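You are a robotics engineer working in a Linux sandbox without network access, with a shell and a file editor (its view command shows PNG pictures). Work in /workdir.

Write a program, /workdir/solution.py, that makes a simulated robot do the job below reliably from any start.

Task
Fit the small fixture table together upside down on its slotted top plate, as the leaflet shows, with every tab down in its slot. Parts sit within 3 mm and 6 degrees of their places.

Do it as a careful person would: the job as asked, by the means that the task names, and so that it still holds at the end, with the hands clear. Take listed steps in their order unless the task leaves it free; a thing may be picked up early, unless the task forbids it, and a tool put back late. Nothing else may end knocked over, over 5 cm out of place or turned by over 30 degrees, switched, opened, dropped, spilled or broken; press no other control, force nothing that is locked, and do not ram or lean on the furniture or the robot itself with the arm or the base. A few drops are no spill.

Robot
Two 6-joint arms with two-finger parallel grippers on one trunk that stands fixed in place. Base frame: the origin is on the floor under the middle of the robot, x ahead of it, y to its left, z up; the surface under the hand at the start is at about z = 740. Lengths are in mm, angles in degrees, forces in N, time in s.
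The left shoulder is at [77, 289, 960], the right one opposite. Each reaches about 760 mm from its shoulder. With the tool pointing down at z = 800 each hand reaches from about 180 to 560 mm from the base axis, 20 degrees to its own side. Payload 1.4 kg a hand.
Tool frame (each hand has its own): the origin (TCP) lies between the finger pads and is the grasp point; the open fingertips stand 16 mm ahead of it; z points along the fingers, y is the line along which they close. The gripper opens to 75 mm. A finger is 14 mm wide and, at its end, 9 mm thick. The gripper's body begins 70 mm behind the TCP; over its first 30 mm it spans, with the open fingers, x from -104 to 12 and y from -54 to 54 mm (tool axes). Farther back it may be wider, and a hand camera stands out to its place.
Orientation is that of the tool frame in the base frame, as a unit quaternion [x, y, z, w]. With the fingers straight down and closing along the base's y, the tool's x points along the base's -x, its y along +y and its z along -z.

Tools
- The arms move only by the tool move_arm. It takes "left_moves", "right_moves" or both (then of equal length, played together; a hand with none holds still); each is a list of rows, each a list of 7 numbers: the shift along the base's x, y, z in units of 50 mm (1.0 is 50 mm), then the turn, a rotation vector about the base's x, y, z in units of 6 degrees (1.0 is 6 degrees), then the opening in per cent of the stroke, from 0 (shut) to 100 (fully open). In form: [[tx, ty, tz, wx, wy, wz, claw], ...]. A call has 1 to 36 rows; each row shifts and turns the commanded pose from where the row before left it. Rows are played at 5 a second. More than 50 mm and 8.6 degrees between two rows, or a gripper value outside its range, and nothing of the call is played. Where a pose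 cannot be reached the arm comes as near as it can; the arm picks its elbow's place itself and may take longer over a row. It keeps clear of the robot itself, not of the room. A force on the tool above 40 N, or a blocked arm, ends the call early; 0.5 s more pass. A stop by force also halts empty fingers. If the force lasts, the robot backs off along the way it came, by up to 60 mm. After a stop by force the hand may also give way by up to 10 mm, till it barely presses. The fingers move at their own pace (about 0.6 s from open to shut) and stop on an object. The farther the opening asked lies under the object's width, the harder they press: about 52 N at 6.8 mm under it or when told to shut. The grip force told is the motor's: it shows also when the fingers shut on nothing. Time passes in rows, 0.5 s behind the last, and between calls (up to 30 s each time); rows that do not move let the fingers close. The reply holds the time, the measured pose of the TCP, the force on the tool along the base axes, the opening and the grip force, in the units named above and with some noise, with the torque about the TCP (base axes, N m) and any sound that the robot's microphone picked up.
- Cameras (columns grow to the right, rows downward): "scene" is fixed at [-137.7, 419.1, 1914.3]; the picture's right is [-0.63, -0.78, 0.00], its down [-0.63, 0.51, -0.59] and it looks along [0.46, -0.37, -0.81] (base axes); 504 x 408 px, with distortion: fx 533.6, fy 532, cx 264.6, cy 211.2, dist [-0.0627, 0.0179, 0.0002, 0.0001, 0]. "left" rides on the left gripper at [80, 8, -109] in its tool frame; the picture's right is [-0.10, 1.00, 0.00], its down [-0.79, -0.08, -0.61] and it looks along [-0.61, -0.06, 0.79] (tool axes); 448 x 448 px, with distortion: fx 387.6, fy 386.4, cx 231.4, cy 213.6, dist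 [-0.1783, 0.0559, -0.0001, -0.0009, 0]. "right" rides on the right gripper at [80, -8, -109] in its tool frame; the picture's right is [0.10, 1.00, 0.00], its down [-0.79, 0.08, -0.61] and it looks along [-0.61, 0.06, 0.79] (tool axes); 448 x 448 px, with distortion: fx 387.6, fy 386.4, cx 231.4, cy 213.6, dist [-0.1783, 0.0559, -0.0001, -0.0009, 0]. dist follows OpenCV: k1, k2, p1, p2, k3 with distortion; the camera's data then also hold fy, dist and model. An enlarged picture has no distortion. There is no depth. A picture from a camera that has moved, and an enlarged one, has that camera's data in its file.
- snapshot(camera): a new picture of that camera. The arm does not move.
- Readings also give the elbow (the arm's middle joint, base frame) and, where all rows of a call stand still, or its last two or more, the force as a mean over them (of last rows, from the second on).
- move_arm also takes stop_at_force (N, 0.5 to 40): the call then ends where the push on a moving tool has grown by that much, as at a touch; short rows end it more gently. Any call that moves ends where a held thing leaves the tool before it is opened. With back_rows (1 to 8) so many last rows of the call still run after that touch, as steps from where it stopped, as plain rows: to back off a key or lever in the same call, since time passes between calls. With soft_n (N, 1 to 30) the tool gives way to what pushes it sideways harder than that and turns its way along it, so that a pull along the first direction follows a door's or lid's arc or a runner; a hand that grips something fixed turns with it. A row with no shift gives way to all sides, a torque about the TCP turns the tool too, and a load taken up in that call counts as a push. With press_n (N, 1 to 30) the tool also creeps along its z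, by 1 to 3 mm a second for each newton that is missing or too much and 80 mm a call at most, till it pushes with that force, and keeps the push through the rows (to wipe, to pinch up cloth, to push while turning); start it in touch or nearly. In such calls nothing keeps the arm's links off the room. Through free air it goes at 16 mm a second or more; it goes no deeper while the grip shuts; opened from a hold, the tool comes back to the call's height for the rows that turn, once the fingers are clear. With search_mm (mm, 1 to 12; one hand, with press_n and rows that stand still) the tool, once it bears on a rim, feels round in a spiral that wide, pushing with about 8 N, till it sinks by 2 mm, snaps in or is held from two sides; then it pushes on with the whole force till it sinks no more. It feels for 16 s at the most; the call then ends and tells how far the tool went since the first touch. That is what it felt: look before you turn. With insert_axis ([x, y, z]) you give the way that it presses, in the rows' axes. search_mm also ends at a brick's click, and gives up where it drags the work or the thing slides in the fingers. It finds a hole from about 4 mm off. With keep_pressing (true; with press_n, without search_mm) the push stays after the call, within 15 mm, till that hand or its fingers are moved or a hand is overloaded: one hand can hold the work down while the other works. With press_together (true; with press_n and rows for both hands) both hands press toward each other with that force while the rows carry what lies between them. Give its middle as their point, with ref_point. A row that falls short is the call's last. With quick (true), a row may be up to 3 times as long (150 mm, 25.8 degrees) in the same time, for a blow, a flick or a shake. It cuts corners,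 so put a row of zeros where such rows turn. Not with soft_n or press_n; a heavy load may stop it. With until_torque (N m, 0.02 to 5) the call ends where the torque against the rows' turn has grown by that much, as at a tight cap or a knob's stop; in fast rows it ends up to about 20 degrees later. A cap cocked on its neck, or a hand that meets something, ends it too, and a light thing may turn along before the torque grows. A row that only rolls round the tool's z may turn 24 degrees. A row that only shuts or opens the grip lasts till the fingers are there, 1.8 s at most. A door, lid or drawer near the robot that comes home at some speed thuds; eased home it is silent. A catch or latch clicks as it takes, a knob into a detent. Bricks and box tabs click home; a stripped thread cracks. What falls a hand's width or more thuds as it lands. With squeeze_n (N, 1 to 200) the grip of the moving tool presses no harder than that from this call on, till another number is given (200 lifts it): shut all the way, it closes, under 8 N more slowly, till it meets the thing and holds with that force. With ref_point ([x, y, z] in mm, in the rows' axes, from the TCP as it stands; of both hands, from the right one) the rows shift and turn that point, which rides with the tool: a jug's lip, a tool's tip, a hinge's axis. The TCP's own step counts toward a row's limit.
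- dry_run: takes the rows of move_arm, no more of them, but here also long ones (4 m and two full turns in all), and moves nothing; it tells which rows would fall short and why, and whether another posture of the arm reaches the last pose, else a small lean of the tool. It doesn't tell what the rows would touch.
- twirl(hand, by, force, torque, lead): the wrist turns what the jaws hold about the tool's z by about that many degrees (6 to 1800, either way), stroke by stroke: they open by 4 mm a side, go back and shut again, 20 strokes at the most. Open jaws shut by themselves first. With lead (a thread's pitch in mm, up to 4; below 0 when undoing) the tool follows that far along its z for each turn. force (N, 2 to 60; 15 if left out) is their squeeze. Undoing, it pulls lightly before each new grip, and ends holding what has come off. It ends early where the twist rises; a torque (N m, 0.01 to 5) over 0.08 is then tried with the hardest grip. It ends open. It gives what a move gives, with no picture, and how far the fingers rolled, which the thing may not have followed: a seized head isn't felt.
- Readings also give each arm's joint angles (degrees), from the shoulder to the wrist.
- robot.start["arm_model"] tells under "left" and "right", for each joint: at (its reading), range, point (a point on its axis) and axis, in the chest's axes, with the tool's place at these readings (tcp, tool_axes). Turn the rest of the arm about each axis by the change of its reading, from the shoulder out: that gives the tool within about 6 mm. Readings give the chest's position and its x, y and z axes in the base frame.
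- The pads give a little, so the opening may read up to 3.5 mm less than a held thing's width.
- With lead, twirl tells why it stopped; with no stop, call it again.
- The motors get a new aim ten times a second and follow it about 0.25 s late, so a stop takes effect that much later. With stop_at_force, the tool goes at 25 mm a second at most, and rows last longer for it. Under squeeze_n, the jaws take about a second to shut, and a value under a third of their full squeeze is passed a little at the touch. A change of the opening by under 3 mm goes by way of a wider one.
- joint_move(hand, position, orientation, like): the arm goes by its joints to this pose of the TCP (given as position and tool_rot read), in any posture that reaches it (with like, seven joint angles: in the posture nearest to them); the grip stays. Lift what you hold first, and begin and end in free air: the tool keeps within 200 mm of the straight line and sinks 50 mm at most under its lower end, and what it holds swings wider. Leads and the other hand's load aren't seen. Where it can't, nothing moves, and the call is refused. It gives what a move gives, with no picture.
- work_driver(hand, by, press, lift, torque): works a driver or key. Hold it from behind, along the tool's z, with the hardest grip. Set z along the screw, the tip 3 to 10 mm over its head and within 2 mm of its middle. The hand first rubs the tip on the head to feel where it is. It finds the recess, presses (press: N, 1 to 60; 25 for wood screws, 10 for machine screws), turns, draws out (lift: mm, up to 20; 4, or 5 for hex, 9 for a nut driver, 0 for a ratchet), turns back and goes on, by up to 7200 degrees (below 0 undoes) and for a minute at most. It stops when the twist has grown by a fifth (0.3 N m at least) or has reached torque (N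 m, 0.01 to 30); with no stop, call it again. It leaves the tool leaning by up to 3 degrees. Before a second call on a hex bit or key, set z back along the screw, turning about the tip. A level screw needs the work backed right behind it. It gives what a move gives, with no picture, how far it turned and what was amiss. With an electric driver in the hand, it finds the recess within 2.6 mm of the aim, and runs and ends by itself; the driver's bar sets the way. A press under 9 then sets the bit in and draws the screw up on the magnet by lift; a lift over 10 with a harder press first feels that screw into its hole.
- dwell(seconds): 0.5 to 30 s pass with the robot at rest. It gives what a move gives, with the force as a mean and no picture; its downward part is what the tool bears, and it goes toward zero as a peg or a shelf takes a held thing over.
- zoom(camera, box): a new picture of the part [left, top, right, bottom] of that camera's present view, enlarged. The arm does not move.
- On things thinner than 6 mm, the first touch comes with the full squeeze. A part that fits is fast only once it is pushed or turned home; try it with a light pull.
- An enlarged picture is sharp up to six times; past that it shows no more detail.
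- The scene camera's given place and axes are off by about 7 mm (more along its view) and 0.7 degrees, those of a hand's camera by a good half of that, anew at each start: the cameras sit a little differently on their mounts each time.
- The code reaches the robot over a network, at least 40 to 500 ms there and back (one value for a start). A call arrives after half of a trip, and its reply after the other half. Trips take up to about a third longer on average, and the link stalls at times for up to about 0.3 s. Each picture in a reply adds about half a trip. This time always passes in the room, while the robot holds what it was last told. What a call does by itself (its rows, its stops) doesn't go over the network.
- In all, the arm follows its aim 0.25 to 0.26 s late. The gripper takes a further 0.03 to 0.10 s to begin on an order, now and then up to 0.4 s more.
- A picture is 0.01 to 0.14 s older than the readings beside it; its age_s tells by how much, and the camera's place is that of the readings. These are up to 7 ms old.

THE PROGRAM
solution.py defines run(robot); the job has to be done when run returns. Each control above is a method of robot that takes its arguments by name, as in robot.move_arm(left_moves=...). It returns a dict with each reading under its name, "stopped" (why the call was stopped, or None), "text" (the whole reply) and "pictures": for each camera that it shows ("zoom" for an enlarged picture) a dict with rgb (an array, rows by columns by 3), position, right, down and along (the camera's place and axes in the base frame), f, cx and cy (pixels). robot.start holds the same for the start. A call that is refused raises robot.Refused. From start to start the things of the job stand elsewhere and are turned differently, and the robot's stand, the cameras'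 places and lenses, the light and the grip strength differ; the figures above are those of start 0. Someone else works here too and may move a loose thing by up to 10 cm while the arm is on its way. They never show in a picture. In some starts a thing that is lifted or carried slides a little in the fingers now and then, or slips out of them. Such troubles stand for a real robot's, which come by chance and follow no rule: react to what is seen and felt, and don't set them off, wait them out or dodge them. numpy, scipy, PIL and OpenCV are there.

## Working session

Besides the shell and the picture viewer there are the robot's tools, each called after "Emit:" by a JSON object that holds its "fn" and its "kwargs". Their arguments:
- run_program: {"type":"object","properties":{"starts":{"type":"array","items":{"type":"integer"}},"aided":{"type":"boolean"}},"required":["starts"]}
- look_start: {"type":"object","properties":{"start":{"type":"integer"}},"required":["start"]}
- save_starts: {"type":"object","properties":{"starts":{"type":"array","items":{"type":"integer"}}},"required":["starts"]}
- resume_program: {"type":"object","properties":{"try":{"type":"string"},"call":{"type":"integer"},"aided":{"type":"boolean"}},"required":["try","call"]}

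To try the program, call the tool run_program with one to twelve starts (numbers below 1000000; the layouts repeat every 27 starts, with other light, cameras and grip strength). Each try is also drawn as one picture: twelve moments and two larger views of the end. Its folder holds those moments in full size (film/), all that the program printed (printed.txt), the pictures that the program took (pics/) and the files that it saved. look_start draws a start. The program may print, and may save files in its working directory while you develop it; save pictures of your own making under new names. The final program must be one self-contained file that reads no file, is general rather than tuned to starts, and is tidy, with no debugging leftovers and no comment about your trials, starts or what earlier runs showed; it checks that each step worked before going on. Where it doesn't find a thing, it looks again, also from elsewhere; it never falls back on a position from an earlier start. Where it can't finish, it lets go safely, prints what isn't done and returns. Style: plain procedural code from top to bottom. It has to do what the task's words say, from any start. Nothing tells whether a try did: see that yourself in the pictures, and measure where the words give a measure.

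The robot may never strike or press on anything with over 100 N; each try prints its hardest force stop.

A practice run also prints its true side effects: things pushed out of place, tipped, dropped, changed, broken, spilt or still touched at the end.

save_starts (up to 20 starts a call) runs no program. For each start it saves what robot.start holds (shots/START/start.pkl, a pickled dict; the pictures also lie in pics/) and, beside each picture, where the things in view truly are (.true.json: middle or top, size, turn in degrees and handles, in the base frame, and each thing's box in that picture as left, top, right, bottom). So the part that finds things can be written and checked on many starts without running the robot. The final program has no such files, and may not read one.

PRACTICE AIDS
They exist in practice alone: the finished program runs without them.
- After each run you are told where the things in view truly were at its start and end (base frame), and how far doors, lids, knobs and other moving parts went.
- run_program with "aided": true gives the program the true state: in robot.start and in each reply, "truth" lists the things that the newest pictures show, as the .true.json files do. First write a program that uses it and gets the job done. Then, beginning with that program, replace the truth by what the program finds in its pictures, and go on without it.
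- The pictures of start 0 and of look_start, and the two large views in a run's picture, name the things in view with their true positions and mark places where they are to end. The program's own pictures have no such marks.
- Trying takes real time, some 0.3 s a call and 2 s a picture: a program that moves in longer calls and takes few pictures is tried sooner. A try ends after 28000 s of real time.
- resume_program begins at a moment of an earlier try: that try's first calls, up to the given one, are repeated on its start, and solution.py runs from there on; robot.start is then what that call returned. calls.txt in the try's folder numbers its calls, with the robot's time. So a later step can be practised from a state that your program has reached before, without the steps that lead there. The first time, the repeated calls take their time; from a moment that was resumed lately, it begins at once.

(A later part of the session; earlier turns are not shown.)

Emit:
{"fn": "run_program", "kwargs": {"starts": [22,18,6,19]}}

```text
start 22: the program ran to its end; ended at 822 s after 401 calls; force stops 0; side effects: none; picture: runs/031_start22/film.png
truly, at the start (base frame, mm): long rib middle [504.0, 357.0, 767.0], turned 0.0 degrees; long rib middle [504.0, 311.0, 767.0], turned 0.0 degrees; cross rib middle [544.0, -75.0, 767.0], turned 0.0 degrees; cross rib middle [544.0, -115.0, 767.0], turned 0.0 degrees; cross rib middle [544.0, -155.0, 767.0], turned 0.0 degrees; cross rib middle [544.0, -195.0, 767.0], turned 0.0 degrees; long apron middle [504.0, 449.0, 767.0], turned 0.0 degrees; long apron middle [504.0, 403.0, 767.0], turned 0.0 degrees; short apron middle [544.0, -235.0, 767.0], turned 0.0 degrees; short apron middle [544.0, -275.0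, 767.0], turned 0.0 degrees; square leg middle [614.0, -13.0, 785.0], turned -76.0 degrees; square leg middle [354.0, -194.0, 785.0], turned 26.0 degrees; square leg middle [439.0, -332.0, 785.0], turned 141.0 degrees; square leg middle [321.0, 17.0, 785.0], turned -70.0 degrees; drive roll middle [409.0, -525.0, 746.0], turned -90.0 degrees; slotted top plate middle [489.0, 110.0, 743.0], turned -90.0 degrees
truly, at the end (base frame, mm): long rib middle [528.0, 110.0, 761.0], turned -90.0 degrees; long rib middle [450.0, 110.0, 761.0], turned -90.0 degrees; cross rib middle [489.0, 189.0, 761.0], turned 0.0 degrees; cross rib middle [489.0, 136.0, 761.0], turned 0.0 degrees; cross rib middle [489.0, 84.0, 761.0], turned 0.0 degrees; cross rib middle [489.0, 32.0, 761.0], turned 0.0 degrees; long apron middle [565.0, 110.0, 761.0], turned -90.0 degrees; long apron middle [413.0, 110.0, 761.0], turned -90.0 degrees; short apron middle [489.0, 226.0, 761.0], turned 0.0 degrees; short apron middle [489.0, -6.0, 761.0], turned 0.0 degrees; square leg middle [614.0, -13.0, 785.0], turned -76.0 degrees; square leg middle [354.0, -194.0, 785.0], turned 26.0 degrees; square leg middle [439.0, -332.0, 785.0], turned 141.0 degrees; square leg middle [321.0, 17.0, 785.0], turned -70.0 degrees; drive roll middle [409.0, -525.0, 746.0], turned -90.0 degrees; drive roll middle [409.0, -605.0, 746.0], turned -90.0 degrees
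The table is put together.

start 18: the program ran to its end; ended at 700 s after 382 calls; force stops 0; side effects: none; picture: runs/031_start18/film.png
truly, at the start (base frame, mm): long rib middle [504.0, 257.0, 767.0], turned 0.0 degrees; long rib middle [504.0, 211.0, 767.0], turned 0.0 degrees; cross rib middle [544.0, -175.0, 767.0], turned 0.0 degrees; cross rib middle [544.0, -215.0, 767.0], turned 0.0 degrees; cross rib middle [544.0, -255.0, 767.0], turned 0.0 degrees; cross rib middle [544.0, -295.0, 767.0], turned 0.0 degrees; long apron middle [504.0, 349.0, 767.0], turned 0.0 degrees; long apron middle [504.0, 303.0, 767.0], turned 0.0 degrees; short apron middle [544.0, -335.0, 767.0], turned 0.0 degrees; short apron middle [544.0, -375.0, 767.0], turned 0.0 degrees; square leg middle [361.0, 29.0, 785.0], turned -54.0 degrees; square leg middle [371.0, -486.0, 785.0], turned 35.0 degrees; square leg middle [388.0, -406.0, 785.0], turned 95.0 degrees; square leg middle [533.0, -470.0, 785.0], turned 24.0 degrees; drive roll middle [409.0, -625.0, 746.0], turned -90.0 degrees; drive roll middle [409.0, -705.0, 746.0], turned -90.0 degrees
truly, at the end (base frame, mm): long rib middle [528.0, 10.0, 761.0], turned -90.0 degrees; long rib middle [450.0, 10.0, 761.0], turned -90.0 degrees; cross rib middle [489.0, 89.0, 761.0], turned 0.0 degrees; cross rib middle [489.0, -16.0, 761.0], turned 0.0 degrees; cross rib middle [489.0, 36.0, 761.0], turned 0.0 degrees; cross rib middle [489.0, -69.0, 761.0], turned 0.0 degrees; long apron middle [565.0, 10.0, 761.0], turned -90.0 degrees; long apron middle [413.0, 10.0, 761.0], turned -90.0 degrees; short apron middle [489.0, 126.0, 761.0], turned 0.0 degrees; short apron middle [489.0,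 -106.0, 761.0], turned 0.0 degrees; square leg middle [312.0, 203.0, 785.0], turned 1.0 degrees; square leg middle [371.0, -486.0, 785.0], turned 35.0 degrees; square leg middle [388.0, -406.0, 785.0], turned 95.0 degrees; square leg middle [533.0, -470.0, 785.0], turned 24.0 degrees; drive roll middle [409.0, -625.0, 746.0], turned -90.0 degrees; drive roll middle [409.0, -705.0, 746.0], turned -90.0 degrees
The table is put together.

start 6: the program ran to its end; ended at 702 s after 378 calls; force stops 0; side effects: none; picture: runs/031_start6/film.png
truly, at the start (base frame, mm): long rib middle [454.0, 357.0, 767.0], turned 0.0 degrees; long rib middle [454.0, 311.0, 767.0], turned 0.0 degrees; cross rib middle [494.0, -75.0, 767.0], turned 0.0 degrees; cross rib middle [494.0, -115.0, 767.0], turned 0.0 degrees; cross rib middle [494.0, -155.0, 767.0], turned 0.0 degrees; cross rib middle [494.0, -195.0, 767.0], turned 0.0 degrees; long apron middle [454.0, 449.0, 767.0], turned 0.0 degrees; long apron middle [454.0, 403.0, 767.0], turned 0.0 degrees; short apron middle [494.0, -235.0, 767.0], turned 0.0 degrees; short apron middle [494.0, -275.0, 767.0], turned 0.0 degrees; square leg middle [390.0, -341.0, 785.0], turned 38.0 degrees; square leg middle [305.0, -330.0, 785.0], turned -169.0 degrees; drive roll middle [359.0, -525.0, 746.0], turned -90.0 degrees; pressure arm middle [446.0, -550.0, 754.0], turned -86.0 degrees; drive roll middle [359.0, -605.0, 746.0], turned -90.0 degrees; pressure arm middle [520.0, -550.0, 754.0], turned -97.0 degrees
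truly, at the end (base frame, mm): long rib middle [400.0, 110.0, 761.0], turned -90.0 degrees; long rib middle [478.0, 110.0, 761.0], turned -90.0 degrees; cross rib middle [439.0, 136.0, 761.0], turned 0.0 degrees; cross rib middle [439.0, 189.0, 761.0], turned 0.0 degrees; cross rib middle [439.0, 32.0, 761.0], turned 0.0 degrees; cross rib middle [439.0, 84.0, 761.0], turned 0.0 degrees; long apron middle [515.0, 110.0, 761.0], turned -90.0 degrees; long apron middle [363.0, 110.0, 761.0], turned -90.0 degrees; short apron middle [439.0, 226.0, 761.0], turned 0.0 degrees; short apron middle [439.0, -6.0, 761.0], turned 0.0 degrees; square leg middle [603.0, 67.0, 785.0], turned 166.0 degrees; square leg middle [390.0, -341.0, 785.0], turned 38.0 degrees; square leg middle [283.0, -17.0, 785.0], turned -58.0 degrees; square leg middle [305.0, -330.0, 785.0], turned -169.0 degrees; drive roll middle [359.0, -525.0, 746.0], turned -90.0 degrees; drive roll middle [359.0, -605.0, 746.0], turned -90.0 degrees
The table is put together.

start 19: the program ran to its end; ended at 676 s after 361 calls; force stops 0; side effects: none; picture: runs/031_start19/film.png
truly, at the start (base frame, mm): long rib middle [404.0, 307.0, 767.0], turned 0.0 degrees; long rib middle [404.0, 261.0, 767.0], turned 0.0 degrees; cross rib middle [444.0, -125.0, 767.0], turned 0.0 degrees; cross rib middle [444.0, -165.0, 767.0], turned 0.0 degrees; cross rib middle [444.0, -205.0, 767.0], turned 0.0 degrees; cross rib middle [444.0, -245.0, 767.0], turned 0.0 degrees; long apron middle [404.0, 399.0, 767.0], turned 0.0 degrees; long apron middle [404.0, 353.0, 767.0], turned 0.0 degrees; short apron middle [444.0, -285.0, 767.0], turned 0.0 degrees; short apron middle [444.0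, -325.0, 767.0], turned 0.0 degrees; square leg middle [217.0, -51.0, 785.0], turned -18.0 degrees; square leg middle [306.0, -264.0, 785.0], turned -77.0 degrees; square leg middle [419.0, -443.0, 785.0], turned -55.0 degrees; square leg middle [313.0, -379.0, 785.0], turned -1.0 degrees; slotted top plate middle [389.0, 60.0, 743.0], turned -90.0 degrees; leaflet middle [707.0, 3.0, 873.0], turned -96.0 degrees
truly, at the end (base frame, mm): long rib middle [428.0, 60.0, 761.0], turned -90.0 degrees; long rib middle [350.0, 60.0, 761.0], turned -90.0 degrees; cross rib middle [389.0, 34.0, 761.0], turned 0.0 degrees; cross rib middle [389.0, 139.0, 761.0], turned 0.0 degrees; cross rib middle [389.0, -19.0, 761.0], turned 0.0 degrees; cross rib middle [389.0, 86.0, 761.0], turned 0.0 degrees; long apron middle [465.0, 60.0, 761.0], turned -90.0 degrees; long apron middle [313.0, 60.0, 761.0], turned -90.0 degrees; short apron middle [389.0, -56.0, 761.0], turned 0.0 degrees; short apron middle [389.0, 176.0, 761.0], turned 0.0 degrees; square leg middle [217.0, -51.0, 785.0], turned -18.0 degrees; square leg middle [306.0, -264.0, 785.0], turned -77.0 degrees; square leg middle [419.0, -443.0, 785.0], turned -55.0 degrees; square leg middle [313.0, -379.0, 785.0], turned -1.0 degrees; drive roll middle [309.0, -575.0, 746.0], turned -90.0 degrees; pressure arm middle [396.0, -600.0, 754.0], turned -86.0 degrees
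The table is put together.
```

```bash
cd /workdir; grep -E "MOVE|SEEN|TUG" runs/031*/log.txt | cut -c1-170 | head -150
```

```text
runs/031_start18/log.txt: 106.8 MOVE  long rib left (20, 0.0) [504.2 204.6] [446.3   3.8] seat 
runs/031_start18/log.txt: 156.4   SEEN  [-15.1  -8.8   6.4  -0.6   0.1  -0.5]
runs/031_start18/log.txt: 161.3   TUG  24.7 z 6.4
runs/031_start18/log.txt: 164.2   SEEN  [-1.   2.4 54.3  0.3 -0.3  0.2]
runs/031_start18/log.txt: 175.9   SEEN  [-0.9 -0.   1.1  0.   0.3  0.1]
runs/031_start18/log.txt: 180.9   TUG  6.0 z 1.1
runs/031_start18/log.txt: 188.4 MOVE  long rib left (35, 0.0) [505.2 250.5] [524.5   2.2] seat 
runs/031_start18/log.txt: 213.9   SEEN  [-14.4   2.9   6.   -0.1  -0.   -0. ]
runs/031_start18/log.txt: 218.9   TUG  28.8 z 6.4
runs/031_start18/log.txt: 221.7   SEEN  [-2.9 -1.3 43.  -0.6  0.3  0.1]
runs/031_start18/log.txt: 233.7   SEEN  [-0.4 -0.1  0.6 -0.5  0.   0. ]
runs/031_start18/log.txt: 238.9   TUG  6.3 z 1.0
runs/031_start18/log.txt: 247.9 MOVE  leg left (20, 0.0) [357.7  25.7] [318. 200.]  
runs/031_start18/log.txt: 280.8 MOVE  cross rib right (35, 0.0) [ 535.7 -184.4] [487.5  82. ] seat 
runs/031_start18/log.txt: 317.8   SEEN  [-1.1  0.4 -0.6  0.1  0.8  0.4]
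runs/031_start18/log.txt: 325.6 MOVE  cross rib right (20, 0.0) [ 534.3 -265.3] [485.8  28.1] seat 
runs/031_start18/log.txt: 357.6   SEEN  [ 0.  -0.4  0.2 -0.   0.   0. ]
runs/031_start18/log.txt: 365.4 MOVE  cross rib right (20, 0.0) [ 534.9 -224.8] [484.5 -23.9] seat 
runs/031_start18/log.txt: 392.7   SEEN  [-0.3 -0.2  0.2 -0.   0.4 -0. ]
runs/031_start18/log.txt: 400.6 MOVE  cross rib right (20, 0.0) [ 534.9 -305.2] [483.3 -76.5] seat 
runs/031_start18/log.txt: 425.9   SEEN  [ 0.1 -0.1  0.   0.1 -0.1 -0.1]
runs/031_start18/log.txt: 433.7 MOVE  long apron left (48, 52.45) [508.1 342.3] [561.7  -0.8] seat 
runs/031_start18/log.txt: 466.6   SEEN  [ 5.   4.1  3.3 -0.2  0.1  0.3]
runs/031_start18/log.txt: 471.8   TUG  14.7 z 3.2
runs/031_start18/log.txt: 474.7   SEEN  [-0.1  4.7 45.9 -0.6  0.1  0. ]
runs/031_start18/log.txt: 487.3   SEEN  [-0.3  0.1 -1.3 -0.8  0.6  0.1]
runs/031_start18/log.txt: 492.4   TUG  6.1 z -1.3
runs/031_start18/log.txt: 500.4 MOVE  long apron left (20, 0.0) [507.2 296. ] [408.6   3.8] seat 
runs/031_start18/log.txt: 524.5   SEEN  [-10.  -11.9   0.1  -1.8   0.6  -0.2]
runs/031_start18/log.txt: 529.4   TUG  18.1 z 0.4
runs/031_start18/log.txt: 532.3   SEEN  [ 1.2 -5.6 47.3 -0.7  0.2 -0.1]
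runs/031_start18/log.txt: 550.6   SEEN  [-0.  -0.4  2.3  0.1 -0.3  0.1]
runs/031_start18/log.txt: 555.5   TUG  6.0 z 2.4
runs/031_start18/log.txt: 563.5 MOVE  short apron right (42, 0.0) [ 533.9 -345.3] [488.2 119.6] seat 
runs/031_start18/log.txt: 597.0   SEEN  [ 5.7  3.7  4.5  0.  -0.   0.5]
runs/031_start18/log.txt: 602.0   TUG  22.4 z 4.0
runs/031_start18/log.txt: 604.9   SEEN  [ 0.3  2.1 42.1 -0.6  0.7  0.2]
runs/031_start18/log.txt: 617.7   SEEN  [-1.4  0.5 -0.8 -0.1  0.3  0.2]
runs/031_start18/log.txt: 622.9   TUG  5.4 z -1.3
runs/031_start18/log.txt: 631.3 MOVE  short apron right (12, 0.0) [ 532.  -385.2] [ 482.6 -114.4] seat 
runs/031_start18/log.txt: 657.4   SEEN  [ 1.8 -7.   5.  -0.5  0.8 -0.2]
runs/031_start18/log.txt: 662.4   TUG  28.4 z 4.9
runs/031_start18/log.txt: 665.3   SEEN  [-2.1 -8.1 44.  -0.1  0.6  0.2]
runs/031_start18/log.txt: 677.9   SEEN  [ 1.9  0.1 -0.7  0.3 -0.  -0.1]
runs/031_start18/log.txt: 682.8   TUG  6.0 z -0.6
runs/031_start19/log.txt: 114.2 MOVE  long rib left (20, 0.0) [410.2 304.2] [430.1  56.6] seat 
runs/031_start19/log.txt: 162.1   SEEN  [-16.2  -1.    5.6  -0.8   0.   -0.6]
runs/031_start19/log.txt: 167.4   TUG  22.3 z 4.8
runs/031_start19/log.txt: 170.3   SEEN  [-2.3 -2.6 47.7 -0.8 -0.1  0. ]
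runs/031_start19/log.txt: 182.7   SEEN  [-0.6 -0.2  0.2 -0.1  0.3  0.1]
runs/031_start19/log.txt: 188.0   TUG  5.8 z -0.4
runs/031_start19/log.txt: 196.0 MOVE  long rib left (20, 0.0) [409.1 258.3] [353.3  58.5] seat 
runs/031_start19/log.txt: 222.8   SEEN  [-16.7  -8.2   5.7  -0.5   0.2  -0.6]
runs/031_start19/log.txt: 228.1   TUG  19.7 z 5.3
runs/031_start19/log.txt: 231.1   SEEN  [-3.4  0.5 49.7 -0.7  0.   0.2]
runs/031_start19/log.txt: 243.6   SEEN  [-0.7 -0.2  0.3  0.1  0.   0.2]
runs/031_start19/log.txt: 249.1   TUG  5.4 z -0.2
runs/031_start19/log.txt: 257.5 MOVE  cross rib right (28, 0.0) [ 443.4 -170.2] [393.5 136.7] seat 
runs/031_start19/log.txt: 292.0   SEEN  [-2.2  0.  -0.7  0.3  0.4  0.1]
runs/031_start19/log.txt: 300.4 MOVE  cross rib right (12, 0.0) [ 441.8 -250. ] [392.3  82.3] seat 
runs/031_start19/log.txt: 328.9   SEEN  [-0.9 -0.2  0.2 -0.3 -0.1 -0.1]
runs/031_start19/log.txt: 337.7 MOVE  cross rib right (20, 0.0) [ 443.4 -130. ] [390.6  31.5] seat 
runs/031_start19/log.txt: 364.7   SEEN  [-1.2 -0.1  0.  -0.3  0.3  0.1]
runs/031_start19/log.txt: 373.1 MOVE  cross rib right (20, 0.0) [ 442.4 -209.8] [389.8 -20.8] seat 
runs/031_start19/log.txt: 400.0   SEEN  [-0.7 -0.1 -0.4 -0.5 -0.  -0.1]
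runs/031_start19/log.txt: 409.7 MOVE  long apron left (20, 0.0) [414.1 396.6] [467.3  56.4] seat 
runs/031_start19/log.txt: 440.1   SEEN  [ 4.9  0.2  5.4 -0.4  0.1 -0.3]
runs/031_start19/log.txt: 445.4   TUG  13.7 z 4.9
runs/031_start19/log.txt: 448.4   SEEN  [-0.6 -0.6 46.3 -1.   0.6 -0. ]
runs/031_start19/log.txt: 461.4   SEEN  [-0.4 -0.3  2.6 -0.4 -0.4  0. ]
runs/031_start19/log.txt: 466.7   TUG  6.2 z 2.3
runs/031_start19/log.txt: 474.8 MOVE  long apron left (20, 0.0) [413.2 349.9] [315.7  59. ] seat 
runs/031_start19/log.txt: 500.8   SEEN  [-8.  -8.3  5.6 -0.4  0.  -0.4]
runs/031_start19/log.txt: 506.1   TUG  17.0 z 4.7
runs/031_start19/log.txt: 509.0   SEEN  [-1.8 -7.7 49.1 -0.7  0.1 -0.1]
runs/031_start19/log.txt: 522.4   SEEN  [-1.4 -0.1  1.1  0.3  0.3 -0.4]
runs/031_start19/log.txt: 527.7   TUG  5.1 z 0.8
runs/031_start19/log.txt: 536.1 MOVE  short apron right (42, 0.0) [ 441.  -329.3] [393.6 173.8] seat 
runs/031_start19/log.txt: 570.9   SEEN  [ 3.6  1.9  3.8 -0.7  0.3  0.5]
runs/031_start19/log.txt: 576.1   TUG  21.5 z 3.9
runs/031_start19/log.txt: 579.1   SEEN  [-0.   2.6 42.8 -0.8  0.8 -0. ]
runs/031_start19/log.txt: 592.4   SEEN  [-1.3  1.5 -1.5  0.1  0.3  0.3]
runs/031_start19/log.txt: 597.8   TUG  6.1 z -1.2
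runs/031_start19/log.txt: 606.8 MOVE  short apron right (12, 0.0) [ 441.8 -288.7] [389.9 -60.1] seat 
runs/031_start19/log.txt: 631.7   SEEN  [ 2.3 -6.7  5.3 -1.2  0.7 -0.2]
runs/031_start19/log.txt: 637.3   TUG  23.1 z 5.3
runs/031_start19/log.txt: 640.2   SEEN  [-1.8 -4.6 47.1 -0.2  0.6  0.3]
runs/031_start19/log.txt: 653.4   SEEN  [-0.7  0.3 -1.   0.   0.2 -0. ]
runs/031_start19/log.txt: 658.7   TUG  5.7 z -0.5
runs/031_start22/log.txt: 119.9 MOVE  long rib left (20, 0.0) [500.4 355.5] [523.4 107.1] seat 
runs/031_start22/log.txt: 169.9   SEEN  [-14.4   0.6   6.3  -0.9   0.   -0.3]
runs/031_start22/log.txt: 175.6   TUG  21.3 z 6.7
runs/031_start22/log.txt: 178.6   SEEN  [-3.4 -1.5 40.6 -0.8  0.2 -0.1]
runs/031_start22/log.txt: 191.6   SEEN  [-0.9 -0.3  0.8 -0.3  0.1  0.2]
runs/031_start22/log.txt: 197.2   TUG  7.3 z 1.6
runs/031_start22/log.txt: 206.2 MOVE  long rib left (20, 0.0) [499.4 309.5] [446.8 109.1] seat 
runs/031_start22/log.txt: 233.3   SEEN  [-15.5  -8.6   6.9  -0.9  -0.1  -0.3]
runs/031_start22/log.txt: 239.0   TUG  20.7 z 7.3
runs/031_start22/log.txt: 242.1   SEEN  [-1.7 -0.2 44.8 -0.7 -0.  -0.1]
runs/031_start22/log.txt: 255.2   SEEN  [-0.3 -0.3  1.4  0.2  0.1  0.2]
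runs/031_start22/log.txt: 261.0   TUG  6.5 z 1.8
runs/031_start22/log.txt: 269.9 MOVE  cross rib right (48, 0.0) [ 537.9 -120.1] [486. 135.] seat 
runs/031_start22/log.txt: 308.4   SEEN  [-1.8  0.3  0.3  0.   0.1  0.3]
runs/031_start22/log.txt: 317.6 MOVE  cross rib left (42, 0.0) [538.9 -79.6] [487.3 184.8] seat 
runs/031_start22/log.txt: 365.7   SEEN  [-7.1  4.2  2.8  0.4  0.5 -1.3]
runs/031_start22/log.txt: 375.7 MOVE  cross rib right (35, 0.0) [ 537.9 -158.6] [484.6  82. ] seat 
runs/031_start22/log.txt: 410.0   SEEN  [-0.4  0.   0.1  0.   0.  -0.2]
runs/031_start22/log.txt: 419.1 MOVE  cross rib right (20, 0.0) [ 538.8 -198.8] [484.8  27.2] seat 
runs/031_start22/log.txt: 452.9   SEEN  [-0.2 -0.1  0.2 -0.1 -0.  -0.1]
runs/031_start22/log.txt: 461.8 MOVE  long apron left (35, 0.0) [503.8 448.4] [561.2 106.5] seat 
runs/031_start22/log.txt: 495.8   SEEN  [ 4.5  3.5  5.1 -0.2 -0.3  0.5]
runs/031_start22/log.txt: 501.5   TUG  15.8 z 5.5
runs/031_start22/log.txt: 504.6   SEEN  [ 1.9  3.5 44.7 -0.8  0.1 -0.2]
runs/031_start22/log.txt: 518.6   SEEN  [-0.  -0.5 -0.5 -0.9 -0.  -0.1]
runs/031_start22/log.txt: 524.3   TUG  7.4 z -0.1
runs/031_start22/log.txt: 532.9 MOVE  long apron left (20, 0.0) [503.  401.5] [409.4 109. ] seat 
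runs/031_start22/log.txt: 560.5   SEEN  [-5.9 -7.5  5.7 -1.1 -0.1 -0.5]
runs/031_start22/log.txt: 566.2   TUG  20.2 z 6.0
runs/031_start22/log.txt: 569.2   SEEN  [-3.3 -6.1 47.  -0.6  0.2  0.1]
runs/031_start22/log.txt: 593.0   SEEN  [-0.4 -0.   2.3  0.  -0.5  0.1]
runs/031_start22/log.txt: 598.7   TUG  6.3 z 2.8
runs/031_start22/log.txt: 608.4 MOVE  short apron right (12, 0.0) [ 538.3 -239. ] [484.1  -7.6] seat onward
runs/031_start22/log.txt: 641.5   SEEN  [ 3.2 -7.5  5.7 -0.8  0.5 -0.1]
runs/031_start22/log.txt: 647.3   TUG  27.6 z 6.4
runs/031_start22/log.txt: 650.4   SEEN  [ 0.2 -8.1 44.1 -0.3  0.7  0.3]
runs/031_start22/log.txt: 664.2   SEEN  [-0.8  0.3 -0.1  0.2 -0.  -0.1]
runs/031_start22/log.txt: 670.0   TUG  6.1 z -0.1
runs/031_start22/log.txt: 675.1 MOVE  short apron left (20, 0.0) [484.3 -10.2] [487.4 222.5] seat 
runs/031_start22/log.txt: 707.9   SEEN  [-7.9  7.3  5.7  0.4  0.2  0.2]
runs/031_start22/log.txt: 713.7   TUG  30.6 z 5.9
runs/031_start22/log.txt: 716.7   SEEN  [-1.7  4.3 44.8 -0.1  1.1 -0.3]
runs/031_start22/log.txt: 730.5   SEEN  [-0.6 -0.5 -0.1 -0.3 -0.1 -0.1]
runs/031_start22/log.txt: 736.5   TUG  2.8 z 0.4
runs/031_start22/log.txt: 745.4 MOVE  short apron right (12, 0.0) [ 538.7 -278.9] [484.  -8.] seat 
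runs/031_start22/log.txt: 775.3   SEEN  [ 2.4 -7.1  5.5 -0.9  0.4  0.1]
runs/031_start22/log.txt: 781.1   TUG  33.3 z 6.3
runs/031_start22/log.txt: 784.1   SEEN  [  1.  -10.3  44.7  -0.5   0.4   0.1]
runs/031_start22/log.txt: 798.0   SEEN  [-0.9  0.3 -0.2  0.8  0.3 -0.1]
runs/031_start22/log.txt: 804.0   TUG  5.3 z -0.3
runs/031_start6/log.txt: 110.1 MOVE  long rib left (20, 0.0) [441.8 373.4] [397.2 124.1] seat 
runs/031_start6/log.txt: 157.7   SEEN  [16.1 -7.6  6.2 -0.8 -0.   0.1]
runs/031_start6/log.txt: 162.9   TUG  21.2 z 6.2
runs/031_start6/log.txt: 165.8   SEEN  [ 1.3 -0.9 49.9 -0.4  0.7 -0.2]
runs/031_start6/log.txt: 178.0   SEEN  [-1.  -0.2  0.8 -0.2 -0.   0.1]
runs/031_start6/log.txt: 183.2   TUG  6.1 z 1.1
runs/031_start6/log.txt: 191.4 MOVE  long rib left (20, 0.0) [442.9 327.2] [475.5 127.6] seat 
runs/031_start6/log.txt: 217.7   SEEN  [-15.8   0.2   6.1  -0.6   0.   -0. ]
runs/031_start6/log.txt: 222.9   TUG  21.1 z 6.2
runs/031_start6/log.txt: 225.8   SEEN  [-1.9 -0.9 43.8 -1.   0.3  0.2]
runs/031_start6/log.txt: 238.1   SEEN  [-0.8 -0.1  0.6  0.2  0.2  0. ]
```

```bash
cd /workdir; wc -l src/*; cat src/10_base.py src/70_fit.py
```

```text
  214 src/10_base.py
  205 src/20_vision.py
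  248 src/25_find.py
  179 src/30_motion.py
  170 src/40_survey.py
  148 src/50_plan.py
  147 src/60_pick.py
  228 src/70_fit.py
  160 src/80_run.py
 1699 total
import itertools

import cv2
import numpy as np
from scipy.ndimage import gaussian_filter1d, map_coordinates
from scipy.optimize import least_squares, linear_sum_assignment
from scipy.spatial.transform import Rotation

# ---------------------------------------------------------------- the kit (mm)
# Plate frame: origin in the middle of its upper face, y along its long side.
# Sheet frame: origin in the middle of the upper edge, x along the sheet, z up.
# Leg frame: origin in the middle of the upper rim.
BENCH = 740.0
PLATE = (170.0, 250.0, 6.0)
THICK, BODY, TAB, SLOT = 4.8, 35.5, 5.5, 5.2
RACK_TOP = BENCH + 47.5
LEG, LEG_HIGH, LEG_WALL = 32.0, 90.0, 2.5
RIB_X, APRON_X, END_Y = 38.65, 76.06, 116.11
CROSS_Y = (-78.67, -26.22, 26.22, 78.67)
CELL_X, CELL_Y, HOLE_Y, HOLE_R = 57.35, 97.39, 52.45, 8.05
SHEETS = {
    "long rib": dict(length=227.0, tab_at=HOLE_Y, tab=22.0, notches=CROSS_Y,
                     places=[(x, 0.0, 90.0) for x in (-RIB_X, RIB_X)]),
    "cross rib": dict(length=147.0, tab_at=CELL_X, tab=16.0, notches=(),
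                      places=[(0.0, y, 0.0) for y in CROSS_Y]),
    "long apron": dict(length=227.0, tab_at=HOLE_Y, tab=30.0, notches=(),
                       places=[(x, 0.0, 90.0) for x in (-APRON_X, APRON_X)]),
    "short apron": dict(length=157.0, tab_at=24.05, tab=24.0, notches=(),
                        places=[(0.0, y, 0.0) for y in (-END_Y, END_Y)]),
}
HOLES = np.array([(x, y) for x in (-CELL_X, 0, CELL_X) for y in (-HOLE_Y, 0, HOLE_Y)]
                 + [(0, -CELL_Y), (0, CELL_Y)])
KINDS = [*SHEETS, "leg"]  # in the leaflet's order
MASS = {"long rib": 0.3, "cross rib": 0.2, "long apron": 0.29, "short apron": 0.21, "leg": 0.2}

HANDS = ("left", "right")
WIDE_OPEN = 75.0
JOINTS = [0, 1, 3, 4, 5, 6]
STIFFNESS = np.array([80.0, 80.0, 80.0, 10.0, 10.0, 10.0])  # of the joints, N m / rad
# Ways to grip: how far the hand leans over the part, and how far from its middle it holds it.
GRIPS = [(tilt, 0.0) for tilt in (5, 12, 20, 28, 35, 42, 48)]
LONG_GRIPS = GRIPS[:5] + [(tilt, HOLE_Y) for tilt in (20, 28, 35, 42, 48)]
TRAVEL_HEIGHT = BENCH + 125.0
# Sections of a finger: tool z, its x from and to, and its thickness.
FINGER = np.array([(-62, -103, 7, 29), (-45, -80, 7, 24), (-25, -52, 6, 15), (-10, -35, 6, 9), (0, -24, 6, 7), (16, -7, 6, 3)])
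FINGERTIPS = np.array([(6.0, -39.0, 16.0), (6.0, 39.0, 16.0)])


class Mishap(Exception):
    """A step did not go as it should."""


# ---------------------------------------------------------------- poses
def turn(x):
    """Pose from a shift (mm) and a rotation vector (degrees)."""
    T = np.eye(4)
    T[:3, :3] = cv2.Rodrigues(np.radians(np.array(x[3:6], float)))[0]
    T[:3, 3] = x[:3]
    return T


def shift(x, y, z, yaw=0.0):
    return turn([x, y, z, 0, 0, yaw])


def twist(T):
    """Shift and rotation vector of a pose."""
    return np.r_[T[:3, 3], Rotation.from_matrix(T[:3, :3]).as_rotvec(degrees=True)]


def inv(T):
    out = np.eye(4)
    out[:3, :3] = T[:3, :3].T
    out[:3, 3] = -T[:3, :3].T @ T[:3, 3]
    return out


def carry(T, points):
    return np.asarray(points, float) @ T[:3, :3].T + T[:3, 3]


def yaw_of(T):
    return np.degrees(np.arctan2(T[1, 0], T[0, 0]))


def level(T, z):
    """The pose T set upright at the height z."""
    return shift(T[0, 3], T[1, 3], z, yaw_of(T))


def grid(*sides, step=7.0):
    """Points that fill a box given by the two ends of each of its sides."""
    ticks = [np.linspace(a, b, int(np.ceil((b - a) / step)) + 1) for a, b in sides]
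    return np.stack(np.meshgrid(*ticks), -1).reshape(-1, 3)


def frame(axes, origin):
    T = np.eye(4)
    u, _, vt = np.linalg.svd(np.column_stack(axes))
    T[:3, :3] = u @ vt
    T[:3, 3] = origin
    return T


def tool_pose(x, y, z, yaw=0.0, tilt=0.0):
    """Fingers down, leaning by tilt towards the heading yaw; they close across it."""
    return shift(x, y, z, yaw) @ turn([0, 0, 0, 0, 180 - tilt, 0])


def read_pose(reply, side):
    T = np.eye(4)
    T[:3, :3] = Rotation.from_quat(reply[side + "_tool_rot"]).as_matrix()
    T[:3, 3] = reply[side + "_position"]
    return T


def camera_pose(pic):
    return frame([pic["right"], pic["down"], pic["along"]], pic["position"])


# ---------------------------------------------------------------- arm model
# Unknown errors of an arm: joint zeros, give of the joints under load, place of the arm's base,
# seat of the camera. The numbers are how large each is expected to be (degrees and mm).
ERROR_SPREAD = np.r_[[2.5] * 6, [1.5] * 4, 5, 5, 3, 0.5, 0.5, 0.5, 2.5, 2.5, 5.5, 0.3, 0.3, 0.3]


def make_arm(start, side):
    model, chest = start["arm_model"][side], np.array(start["chest position"])
    axes = np.array(model["axis"])[JOINTS]
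    pose = read_pose(start, side)
    arm = dict(side=side, at=np.array(model["at"])[JOINTS], range=np.array(model["range"])[JOINTS],
               points=np.array(model["point"])[JOINTS] + chest,
               axes=axes / np.linalg.norm(axes, axis=1)[:, None],
               home=frame(model["tool_axes"], model["tcp"] + chest),
               mount=inv(pose) @ camera_pose(start["pictures"][side]),
               opening=WIDE_OPEN, errors=np.zeros(len(ERROR_SPREAD)), sights=[], tips=None, held=None, parked=False)
    arm["aim"] = inverse(arm, pose)
    return arm


def forward(arm, q):
    """Tool pose as read, and a point and the axis of each joint, at the joint angles q."""
    M, points, axes = np.eye(4), [], []
    for p, w, angle in zip(arm["points"], arm["axes"], np.radians(q - arm["at"])):
        points.append(M[:3, :3] @ p + M[:3, 3])
        axes.append(M[:3, :3] @ w)
        E = np.eye(4)
        E[:3, :3] = cv2.Rodrigues(w * angle)[0]
        E[:3, 3] = p - E[:3, :3] @ p
        M = M @ E
    return M @ arm["home"], np.array(points), np.array(axes)


def inverse(arm, T):
    """Joint angles at which the tool is read at T, with the elbow up, or None."""
    heading, sign = bearing(arm, carry(T, [-44, 0, -200])), arm["axes"][0][2]
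    roll = (heading - yaw_of(T)) % 360 - 180
    q = np.array([sign * heading, 45, 65, 65, 90, sign * np.clip(roll, -115, 115)])
    for _ in range(20):
        F, points, axes = forward(arm, q)
        miss = np.r_[T[:3, 3] - F[:3, 3], 200 * cv2.Rodrigues(T[:3, :3] @ F[:3, :3].T)[0][:, 0]]
        if np.abs(miss).max() < 0.02:
            return q
        J = np.vstack([np.cross(axes, F[:3, 3] - points).T, 200 * axes.T])
        step = np.degrees(np.linalg.solve(J.T @ J + 25 * np.eye(6), J.T @ miss))
        q = q + step * min(1, 20 / np.abs(step).max())
        q[2] = max(q[2], 15)
    return None


def bearing(arm, point):
    """The heading from the arm's base to a point."""
    way = np.asarray(point)[:2] - arm["points"][0][:2]
    return np.degrees(np.arctan2(way[1], way[0]))


def joint_load(arm, q):
    """How much the hand and what it holds weigh on the four middle joints."""
    T, points, axes = forward(arm, q)
    mass = MASS[arm["held"]["kind"]] if arm["held"] else 0.0
    levers = [np.cross(carry(T, c) - points, [0, 0, -1]) for c in ([-44, 0, -120], [0, 0, 10])]
    return ((levers[0] + 0.25 * mass * levers[1]) * axes).sum(1)[1:5] / 400


def model_pose(arm, q, load, errors):
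    give = np.r_[0, (errors[6:10] + [0.5, 2, 2, 0.5]) * load, 0]
    base = shift(*arm["points"][0])
    return base @ turn(errors[10:16]) @ inv(base) @ forward(arm, q + errors[:6] + give)[0]


def true_pose(arm, q):
    """Where the tool truly is when its joints read q."""
    return model_pose(arm, q, joint_load(arm, q), arm["errors"])


def true_mount(arm):
    return arm["mount"] @ turn(arm["errors"][16:])


def joints_for(arm, T):
    """What the joints have to read for the tool to be truly at T, or None."""
    q = inverse(arm, shift(*(20 * (arm["points"][1] - T[:3, 3]) / np.linalg.norm(arm["points"][1] - T[:3, 3]))) @ T)
    for _ in range(3):
        if q is not None:
            q = inverse(arm, forward(arm, q)[0] @ inv(true_pose(arm, q)) @ T)
    return q


def slack(arm, q):
    """Degrees that the tightest joint has left, short of a stretched elbow; negative out of reach."""
    if q is None:
        return -99.0
    low = np.maximum(arm["range"][:, 0], [-180, -180, 22, -180, -180, -180])
    return min((q - low).min(), (arm["range"][:, 1] - q).min())


# ---------------------------------------------------------------- fitting
# A held part is steered by its foot, the middle of its lower edge, relative to where the foot is to end:
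# along x, across y, up z, and the turns about these: lean, pitch and yaw.
HOME, FREE = (0, 0, 0, 0, 0, 0), (0, 0, 0, 0)


def foot_of(kind):
    return shift(0, 0, -LEG_HIGH if kind == "leg" else -BODY - TAB)


def tool_for(arm, goal, offset):
    """The tool's pose for this offset of the held part, with less of its turns where the reach ends."""
    foot = foot_of(arm["held"]["kind"])
    for share in (1, 0.7, 0.4, 0):
        T = goal @ foot @ turn(np.repeat([1, share], 3) * offset) @ inv(foot) @ inv(in_hand(arm))
        if slack(arm, joints_for(arm, T)) > -2:
            break
    return T


def offset_of(kind, pose, goal):
    return twist(inv(goal @ foot_of(kind)) @ pose @ foot_of(kind))


def offset_now(job, arm, goal):
    return offset_of(arm["held"]["kind"], where(job, arm) @ in_hand(arm), goal)


def feel(job, arm, goal, *steps):
    """Moves the held part's foot by steps of (offset, push along x, y, z and torque about z, rows).

    Returns the offset at which it has come to rest."""
    at = foot_of(arm["held"]["kind"])[:3, 3]
    steer(job, arm, [(aim_for(arm, tool_for(arm, goal, offset), force=goal[:3, :3] @ push[:3], at=at,
                              torque=(0, 0, push[3])), rows) for offset, push, rows in steps])
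    NOTE(job, "  feel", None, None, None, np.array(steps[-1][0], float), "->", offset_now(job, arm, goal))
    if not holds(job, arm, arm["held"]["kind"]):
        raise Mishap(f"a {arm['held']['kind']} has slipped out of the fingers")
    return offset_now(job, arm, goal)


def hover(job, arm, goal, offset):
    """Brings the held part to rest at an offset in free air, and takes out what the arm lags."""
    feel(job, arm, goal, (offset, FREE, 3), (offset, FREE, 1))
    settle(job, arm, tool_for(arm, goal, offset))


def wiggle(job, arm, goal, at, strength, lean=1.0):
    """Presses the held part down while pushing it to all sides in turn; at is where it rests."""
    steps = []
    for i in range(12):
        c, s, slow = np.cos(np.pi * i / 3), np.sin(np.pi * i / 3), np.sin(np.pi * i / 6)
        offset = (0, 0, max(at[2] - 4 - i, 0), lean * np.cos(np.pi * i / 6), lean * slow * 0.6, 0)
        steps.append((offset, (strength * c, strength * s, -1.5 - strength, 0.08 * strength * slow), 1))
    return feel(job, arm, goal, *steps, (steps[-1][0][:3] + (0, 0, 0), (0, 0, -2 - strength, 0), 2))


def height_of(kind, at):
    """How far the higher tab, or the foot, of a part at this offset is from being all the way down."""
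    return at[2] + (0 if kind == "leg" else SHEETS[kind]["tab_at"]) * abs(np.sin(np.radians(at[4])))


def slide_into_slots(job, arm, goal, attempt):
    """Lands a sheet askew beside its slots and drags it till first the low tab drops in and then the other."""
    kind = arm["held"]["kind"]
    sheet, end = SHEETS[kind], (1, -1, -1, 1)[attempt % 4]
    pitch, turning = end * (2.2 if kind.startswith("long") else 3.5), 0.1 + sheet["tab_at"] / 260
    if kind == "long rib":
        way = np.sign(goal[:2, 1] @ (goal[:2, 3] - arm["points"][0][:2])) * (-1) ** attempt
        start = np.array([-3.5 * end, -3.5 * way, 16, -3.5 * way, pitch, 0])
        hover(job, arm, goal, start + [0, 0, 3, 0, 0, 0])
        at = feel(job, arm, goal, (start, FREE, 1), (start - [0, 0, 9, 0, 0, 0], (0, 0, -3, 0), 5))
    else:
        way = np.sign(goal[:2, 1] @ (goal[:2, 3] - job["plate"][:2, 3]))
        start = np.array([-3.5 * end, 0, 16, -3.5 * way, pitch, 0])
        hover(job, arm, goal, start + [0, 6 * way, 6, 0, 0, 0])
        at = feel(job, arm, goal, (start + [0, 0, 4, 0, 0, 0], (0, -1.2 * way, 0, 0), 4),
                  (start - [0, 0, 9, 0, 0, 0], (0, -1.2 * way, -3, 0), 5))
    if at[2] > 26:
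        return
    lean = -3.5 * way
    x, y = np.clip(start[:2] - at[:2], -3, 3) * [1, kind == "long rib"]
    feel(job, arm, goal, ((x - 3.5 * end, y + 4 * way, 5, lean, pitch, 0), (0, 0.5 * way, -3, 0), 7),
         ((x + 2.5 * end, y + 3 * way, 3, 0.7 * lean, pitch, 0), (1.4 * end, 0.5 * way, -4, 0), 6))
    swing = 0.6 * lean if kind == "long rib" else 0
    at = feel(job, arm, goal, ((0, 0, 2, -swing / 2, 0.7 * pitch, 0), (0, 0, -4, 0), 3),
              ((0, 0, 1, -swing, -0.5 * end, 0), (0, 0, -4, 0), 3),
              ((0, 0, 1, -swing, -0.5 * end, 0), (0, -1.5 * way, -4, turning * end * way), 6))
    if height_of(kind, at) > 2:
        feel(job, arm, goal, ((0, 0, 1, 0.6 * lean, 0, 0), (0, 1.5 * way, -4, -turning * end * way), 8))
    at = feel(job, arm, goal, (HOME, (0, 0, -5, 0), 4))
    for strength in (2.0, 2.6):
        if 2 < height_of(kind, at) < 8:
            at = wiggle(job, arm, goal, at, strength, 2)


def is_caught(job, arm, goal):
    """Whether a sheet that rests on the plate withstands a tug to and fro, as it does with its tabs in the slots."""
    x, y, z = offset_now(job, arm, goal)[:3]
    ends = [feel(job, arm, goal, ((x + 8 * way, y, z - 2, 0, 0, 0), (2.4 * way, 0, -2, 0), 6))[0] for way in (1, -1)]
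    feel(job, arm, goal, ((x, y, z - 2, 0, 0, 0), (0, 0, -3, 0), 3))
    NOTE(job, "  TUG", None, None, None, "%.1f" % (ends[0] - ends[1]), "z %.1f" % z)
    return ends[0] - ends[1] < 8


def scrape(job, arm, goal, at, strength):
    """Drags a part that rests on an edge lightly across to one side and the other, till it drops."""
    height, first = at[2], -1 if at[1] > 0 else 1
    for way in (first, -first):
        at = feel(job, arm, goal, ((0, 2 * way, height - 2, 0, 0, 0), (0, strength * way, -1.5, 0), 7))
        if at[2] < height - 2.5:
            break
    return at


def sink(job, arm, goal, at):
    """Works a part that has found its way in as far down as it goes."""
    kind, strength = arm["held"]["kind"], 1.5
    for _ in range(9):
        if height_of(kind, at) < strength or strength > 3.6:
            break
        before, at = at, wiggle(job, arm, goal, at, strength)
        if at[2] > before[2] - 3:
            strength += 0.5
        if kind == "cross rib" and abs(at[2] - BODY / 2) < 3.5:
            at = scrape(job, arm, goal, at, strength)
    feel(job, arm, goal, (HOME, (0, 0, -5, 0), 3))


def drop_into_notches(job, arm, goal):
    """Lowers a cross rib into the notches of the long ribs and on into its slots."""
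    hover(job, arm, goal, (0, 0, BODY + 9, 0, 0, 0))
    at = feel(job, arm, goal, ((0, 0, BODY + 6, 0, 0, 0), FREE, 1), ((0, 0, BODY - 6, 0, 0, 0), (0, 0, -2.5, 0), 6))
    sink(job, arm, goal, at)


def drop_into_cell(job, arm, goal, attempt):
    """Dips one corner of a leg into its cell, pushes it into a corner of the cell and stands it up."""
    x, y = np.sign(carry(inv(goal), job["plate"][:3, 3])[:2]) * (-1 if attempt % 3 < 2 else 1)
    start = np.array([-3.5 * x, -3.5 * y, BODY + 10, -4 * y, 4 * x, 0])
    hover(job, arm, goal, start + [0, 0, 2, 0, 0, 0])
    feel(job, arm, goal, (start, FREE, 1), (start - [0, 0, 11, 0, 0, 0], (0, 0, -2.5, 0), 5))
    corner = np.array([2 * x, 2 * y, BODY - 3, -4 * y, 4 * x, 0])
    feel(job, arm, goal, (corner, (1.2 * x, 1.2 * y, -3, 0), 7))
    sink(job, arm, goal, feel(job, arm, goal, (corner * [0.5, 0.5, 0.8, 0, 0, 0], (x, y, -3, 0), 5)))


def sight_seat(job, arm, T):
    """Finds the plate from the tool pose T, or from farther back if too little of it shows there."""
    back = shift(0, 0, 0, yaw_of(T @ in_hand(arm)))[:3, 0]
    points = np.vstack([hand_points(LEG), carry(in_hand(arm), part_points(arm["held"]["kind"]))])
    for distance, height in ((0, 0), (50, 0), (90, 15), (120, 60), (160, 70)):
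        view = shift(*(-distance * back + [0, 0, height])) @ T
        if distance == 0 or slack(arm, joints_for(arm, view)) > 0 and gap(carry(view, points), fitted_boxes(job) + loose_boxes(job)) > 10:
            travel(job, arm, view)
            pic = look(job, arm)
            see_held(job, arm, pic, 0.5 if arm["held"]["kind"] == "leg" else 0.7)
            if see_plate(job, arm, pic):
                break
    else:
        raise Mishap("the plate is not where it was")
    if distance:
        travel(job, arm, T)


def see_seat(job, arm, seat, like):
    """Looks at the plate and the held part. Returns the seat's pose, and the part's offset from it."""
    pic, held = look(job, arm), arm["held"]
    see_plate(job, arm, pic)
    see_held(job, arm, pic, 0.5 if held["kind"] == "leg" else 0.7)
    goal = face(job["plate"] @ seat, like, held["kind"])
    NOTE(job, "  SEEN", None, None, None, offset_of(held["kind"], pic["camera"] @ held["seen"], goal))
    return goal, offset_of(held["kind"], pic["camera"] @ held["seen"], goal)


def may_let_go(job, arm, goal, at, attempt):
    """Whether the held part, seen at this offset, is so far in its seat that it stands by itself."""
    kind = arm["held"]["kind"]
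    height = height_of(kind, at)
    if kind in ("leg", "cross rib"):
        return height < 13 and np.abs(at[:2]).max() < 9
    if abs(at[0]) > 8 or abs(at[1]) > 4.5 or height - at[2] > 1.5 + attempt / 3:
        return False
    return height < 2.3 or height < 18 and is_caught(job, arm, goal)  # it may have slid in the fingers


def fit_in(job, arm, seat, goal):
    """Brings the held part into a seat of the plate; goal is that seat as the hand is to face it."""
    kind = arm["held"]["kind"]
    outside = 6 * np.sign(goal[:2, 1] @ (goal[:2, 3] - job["plate"][:2, 3])) * kind.endswith("apron")
    above = (0, outside, BODY + 20, 0, 0, 0)
    sight_seat(job, arm, tool_for(arm, goal, above))
    for attempt in range(8):
        goal = face(job["plate"] @ seat, goal, kind)
        if kind == "leg":
            drop_into_cell(job, arm, goal, attempt)
        elif kind == "cross rib":
            drop_into_notches(job, arm, goal)
        else:
            feel(job, arm, goal, (above, FREE, 1))
            slide_into_slots(job, arm, goal, attempt)
        goal, at = see_seat(job, arm, seat, goal)
        if may_let_go(job, arm, goal, at, attempt):
            return
        at = offset_now(job, arm, goal) * [1, 1, 1, 0, 0, 0]
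        feel(job, arm, goal, (at, FREE, 2), (at + [0, 0, 12, 0, 0, 0], FREE, 3), (above, FREE, 5), (above, FREE, 1))
        see_seat(job, arm, seat, goal)
    raise Mishap(f"a {kind} does not go into its seat")


def set_down(job, arm, goal):
    """Stands the held part on the bench or in a groove of a rack."""
    kind = arm["held"]["kind"]
    travel(job, arm, tool_for(arm, goal, (0, 0, 20 if kind == "leg" else 32, 0, 0, 0)))
    if kind == "leg":
        feel(job, arm, goal, ((0, 0, 12, 0, 0, 0), FREE, 2), (HOME, (0, 0, -2.5, 0), 5))
        return
    at = feel(job, arm, goal, ((0, 0, 24, 0, 0, 0), FREE, 2), ((0, 0, 8, 0, 0, 0), (0, 0, -2, 0), 6))
    for way in (1, -1, 1.6, -1.6):
        if at[2] > 10:
            at = feel(job, arm, goal, ((0, 3 * way, 11, -2 * way, 0, 0), (0, way, -2.5, 0), 6))
    at = feel(job, arm, goal, ((0, at[1], 0, 0, 0, 0), (0, 0, -3, 0), 4))
    if at[2] > 11:
        at = wiggle(job, arm, goal, at, 2)
    if at[2] > 11:
        raise Mishap(f"a {kind} does not go into a groove")
```

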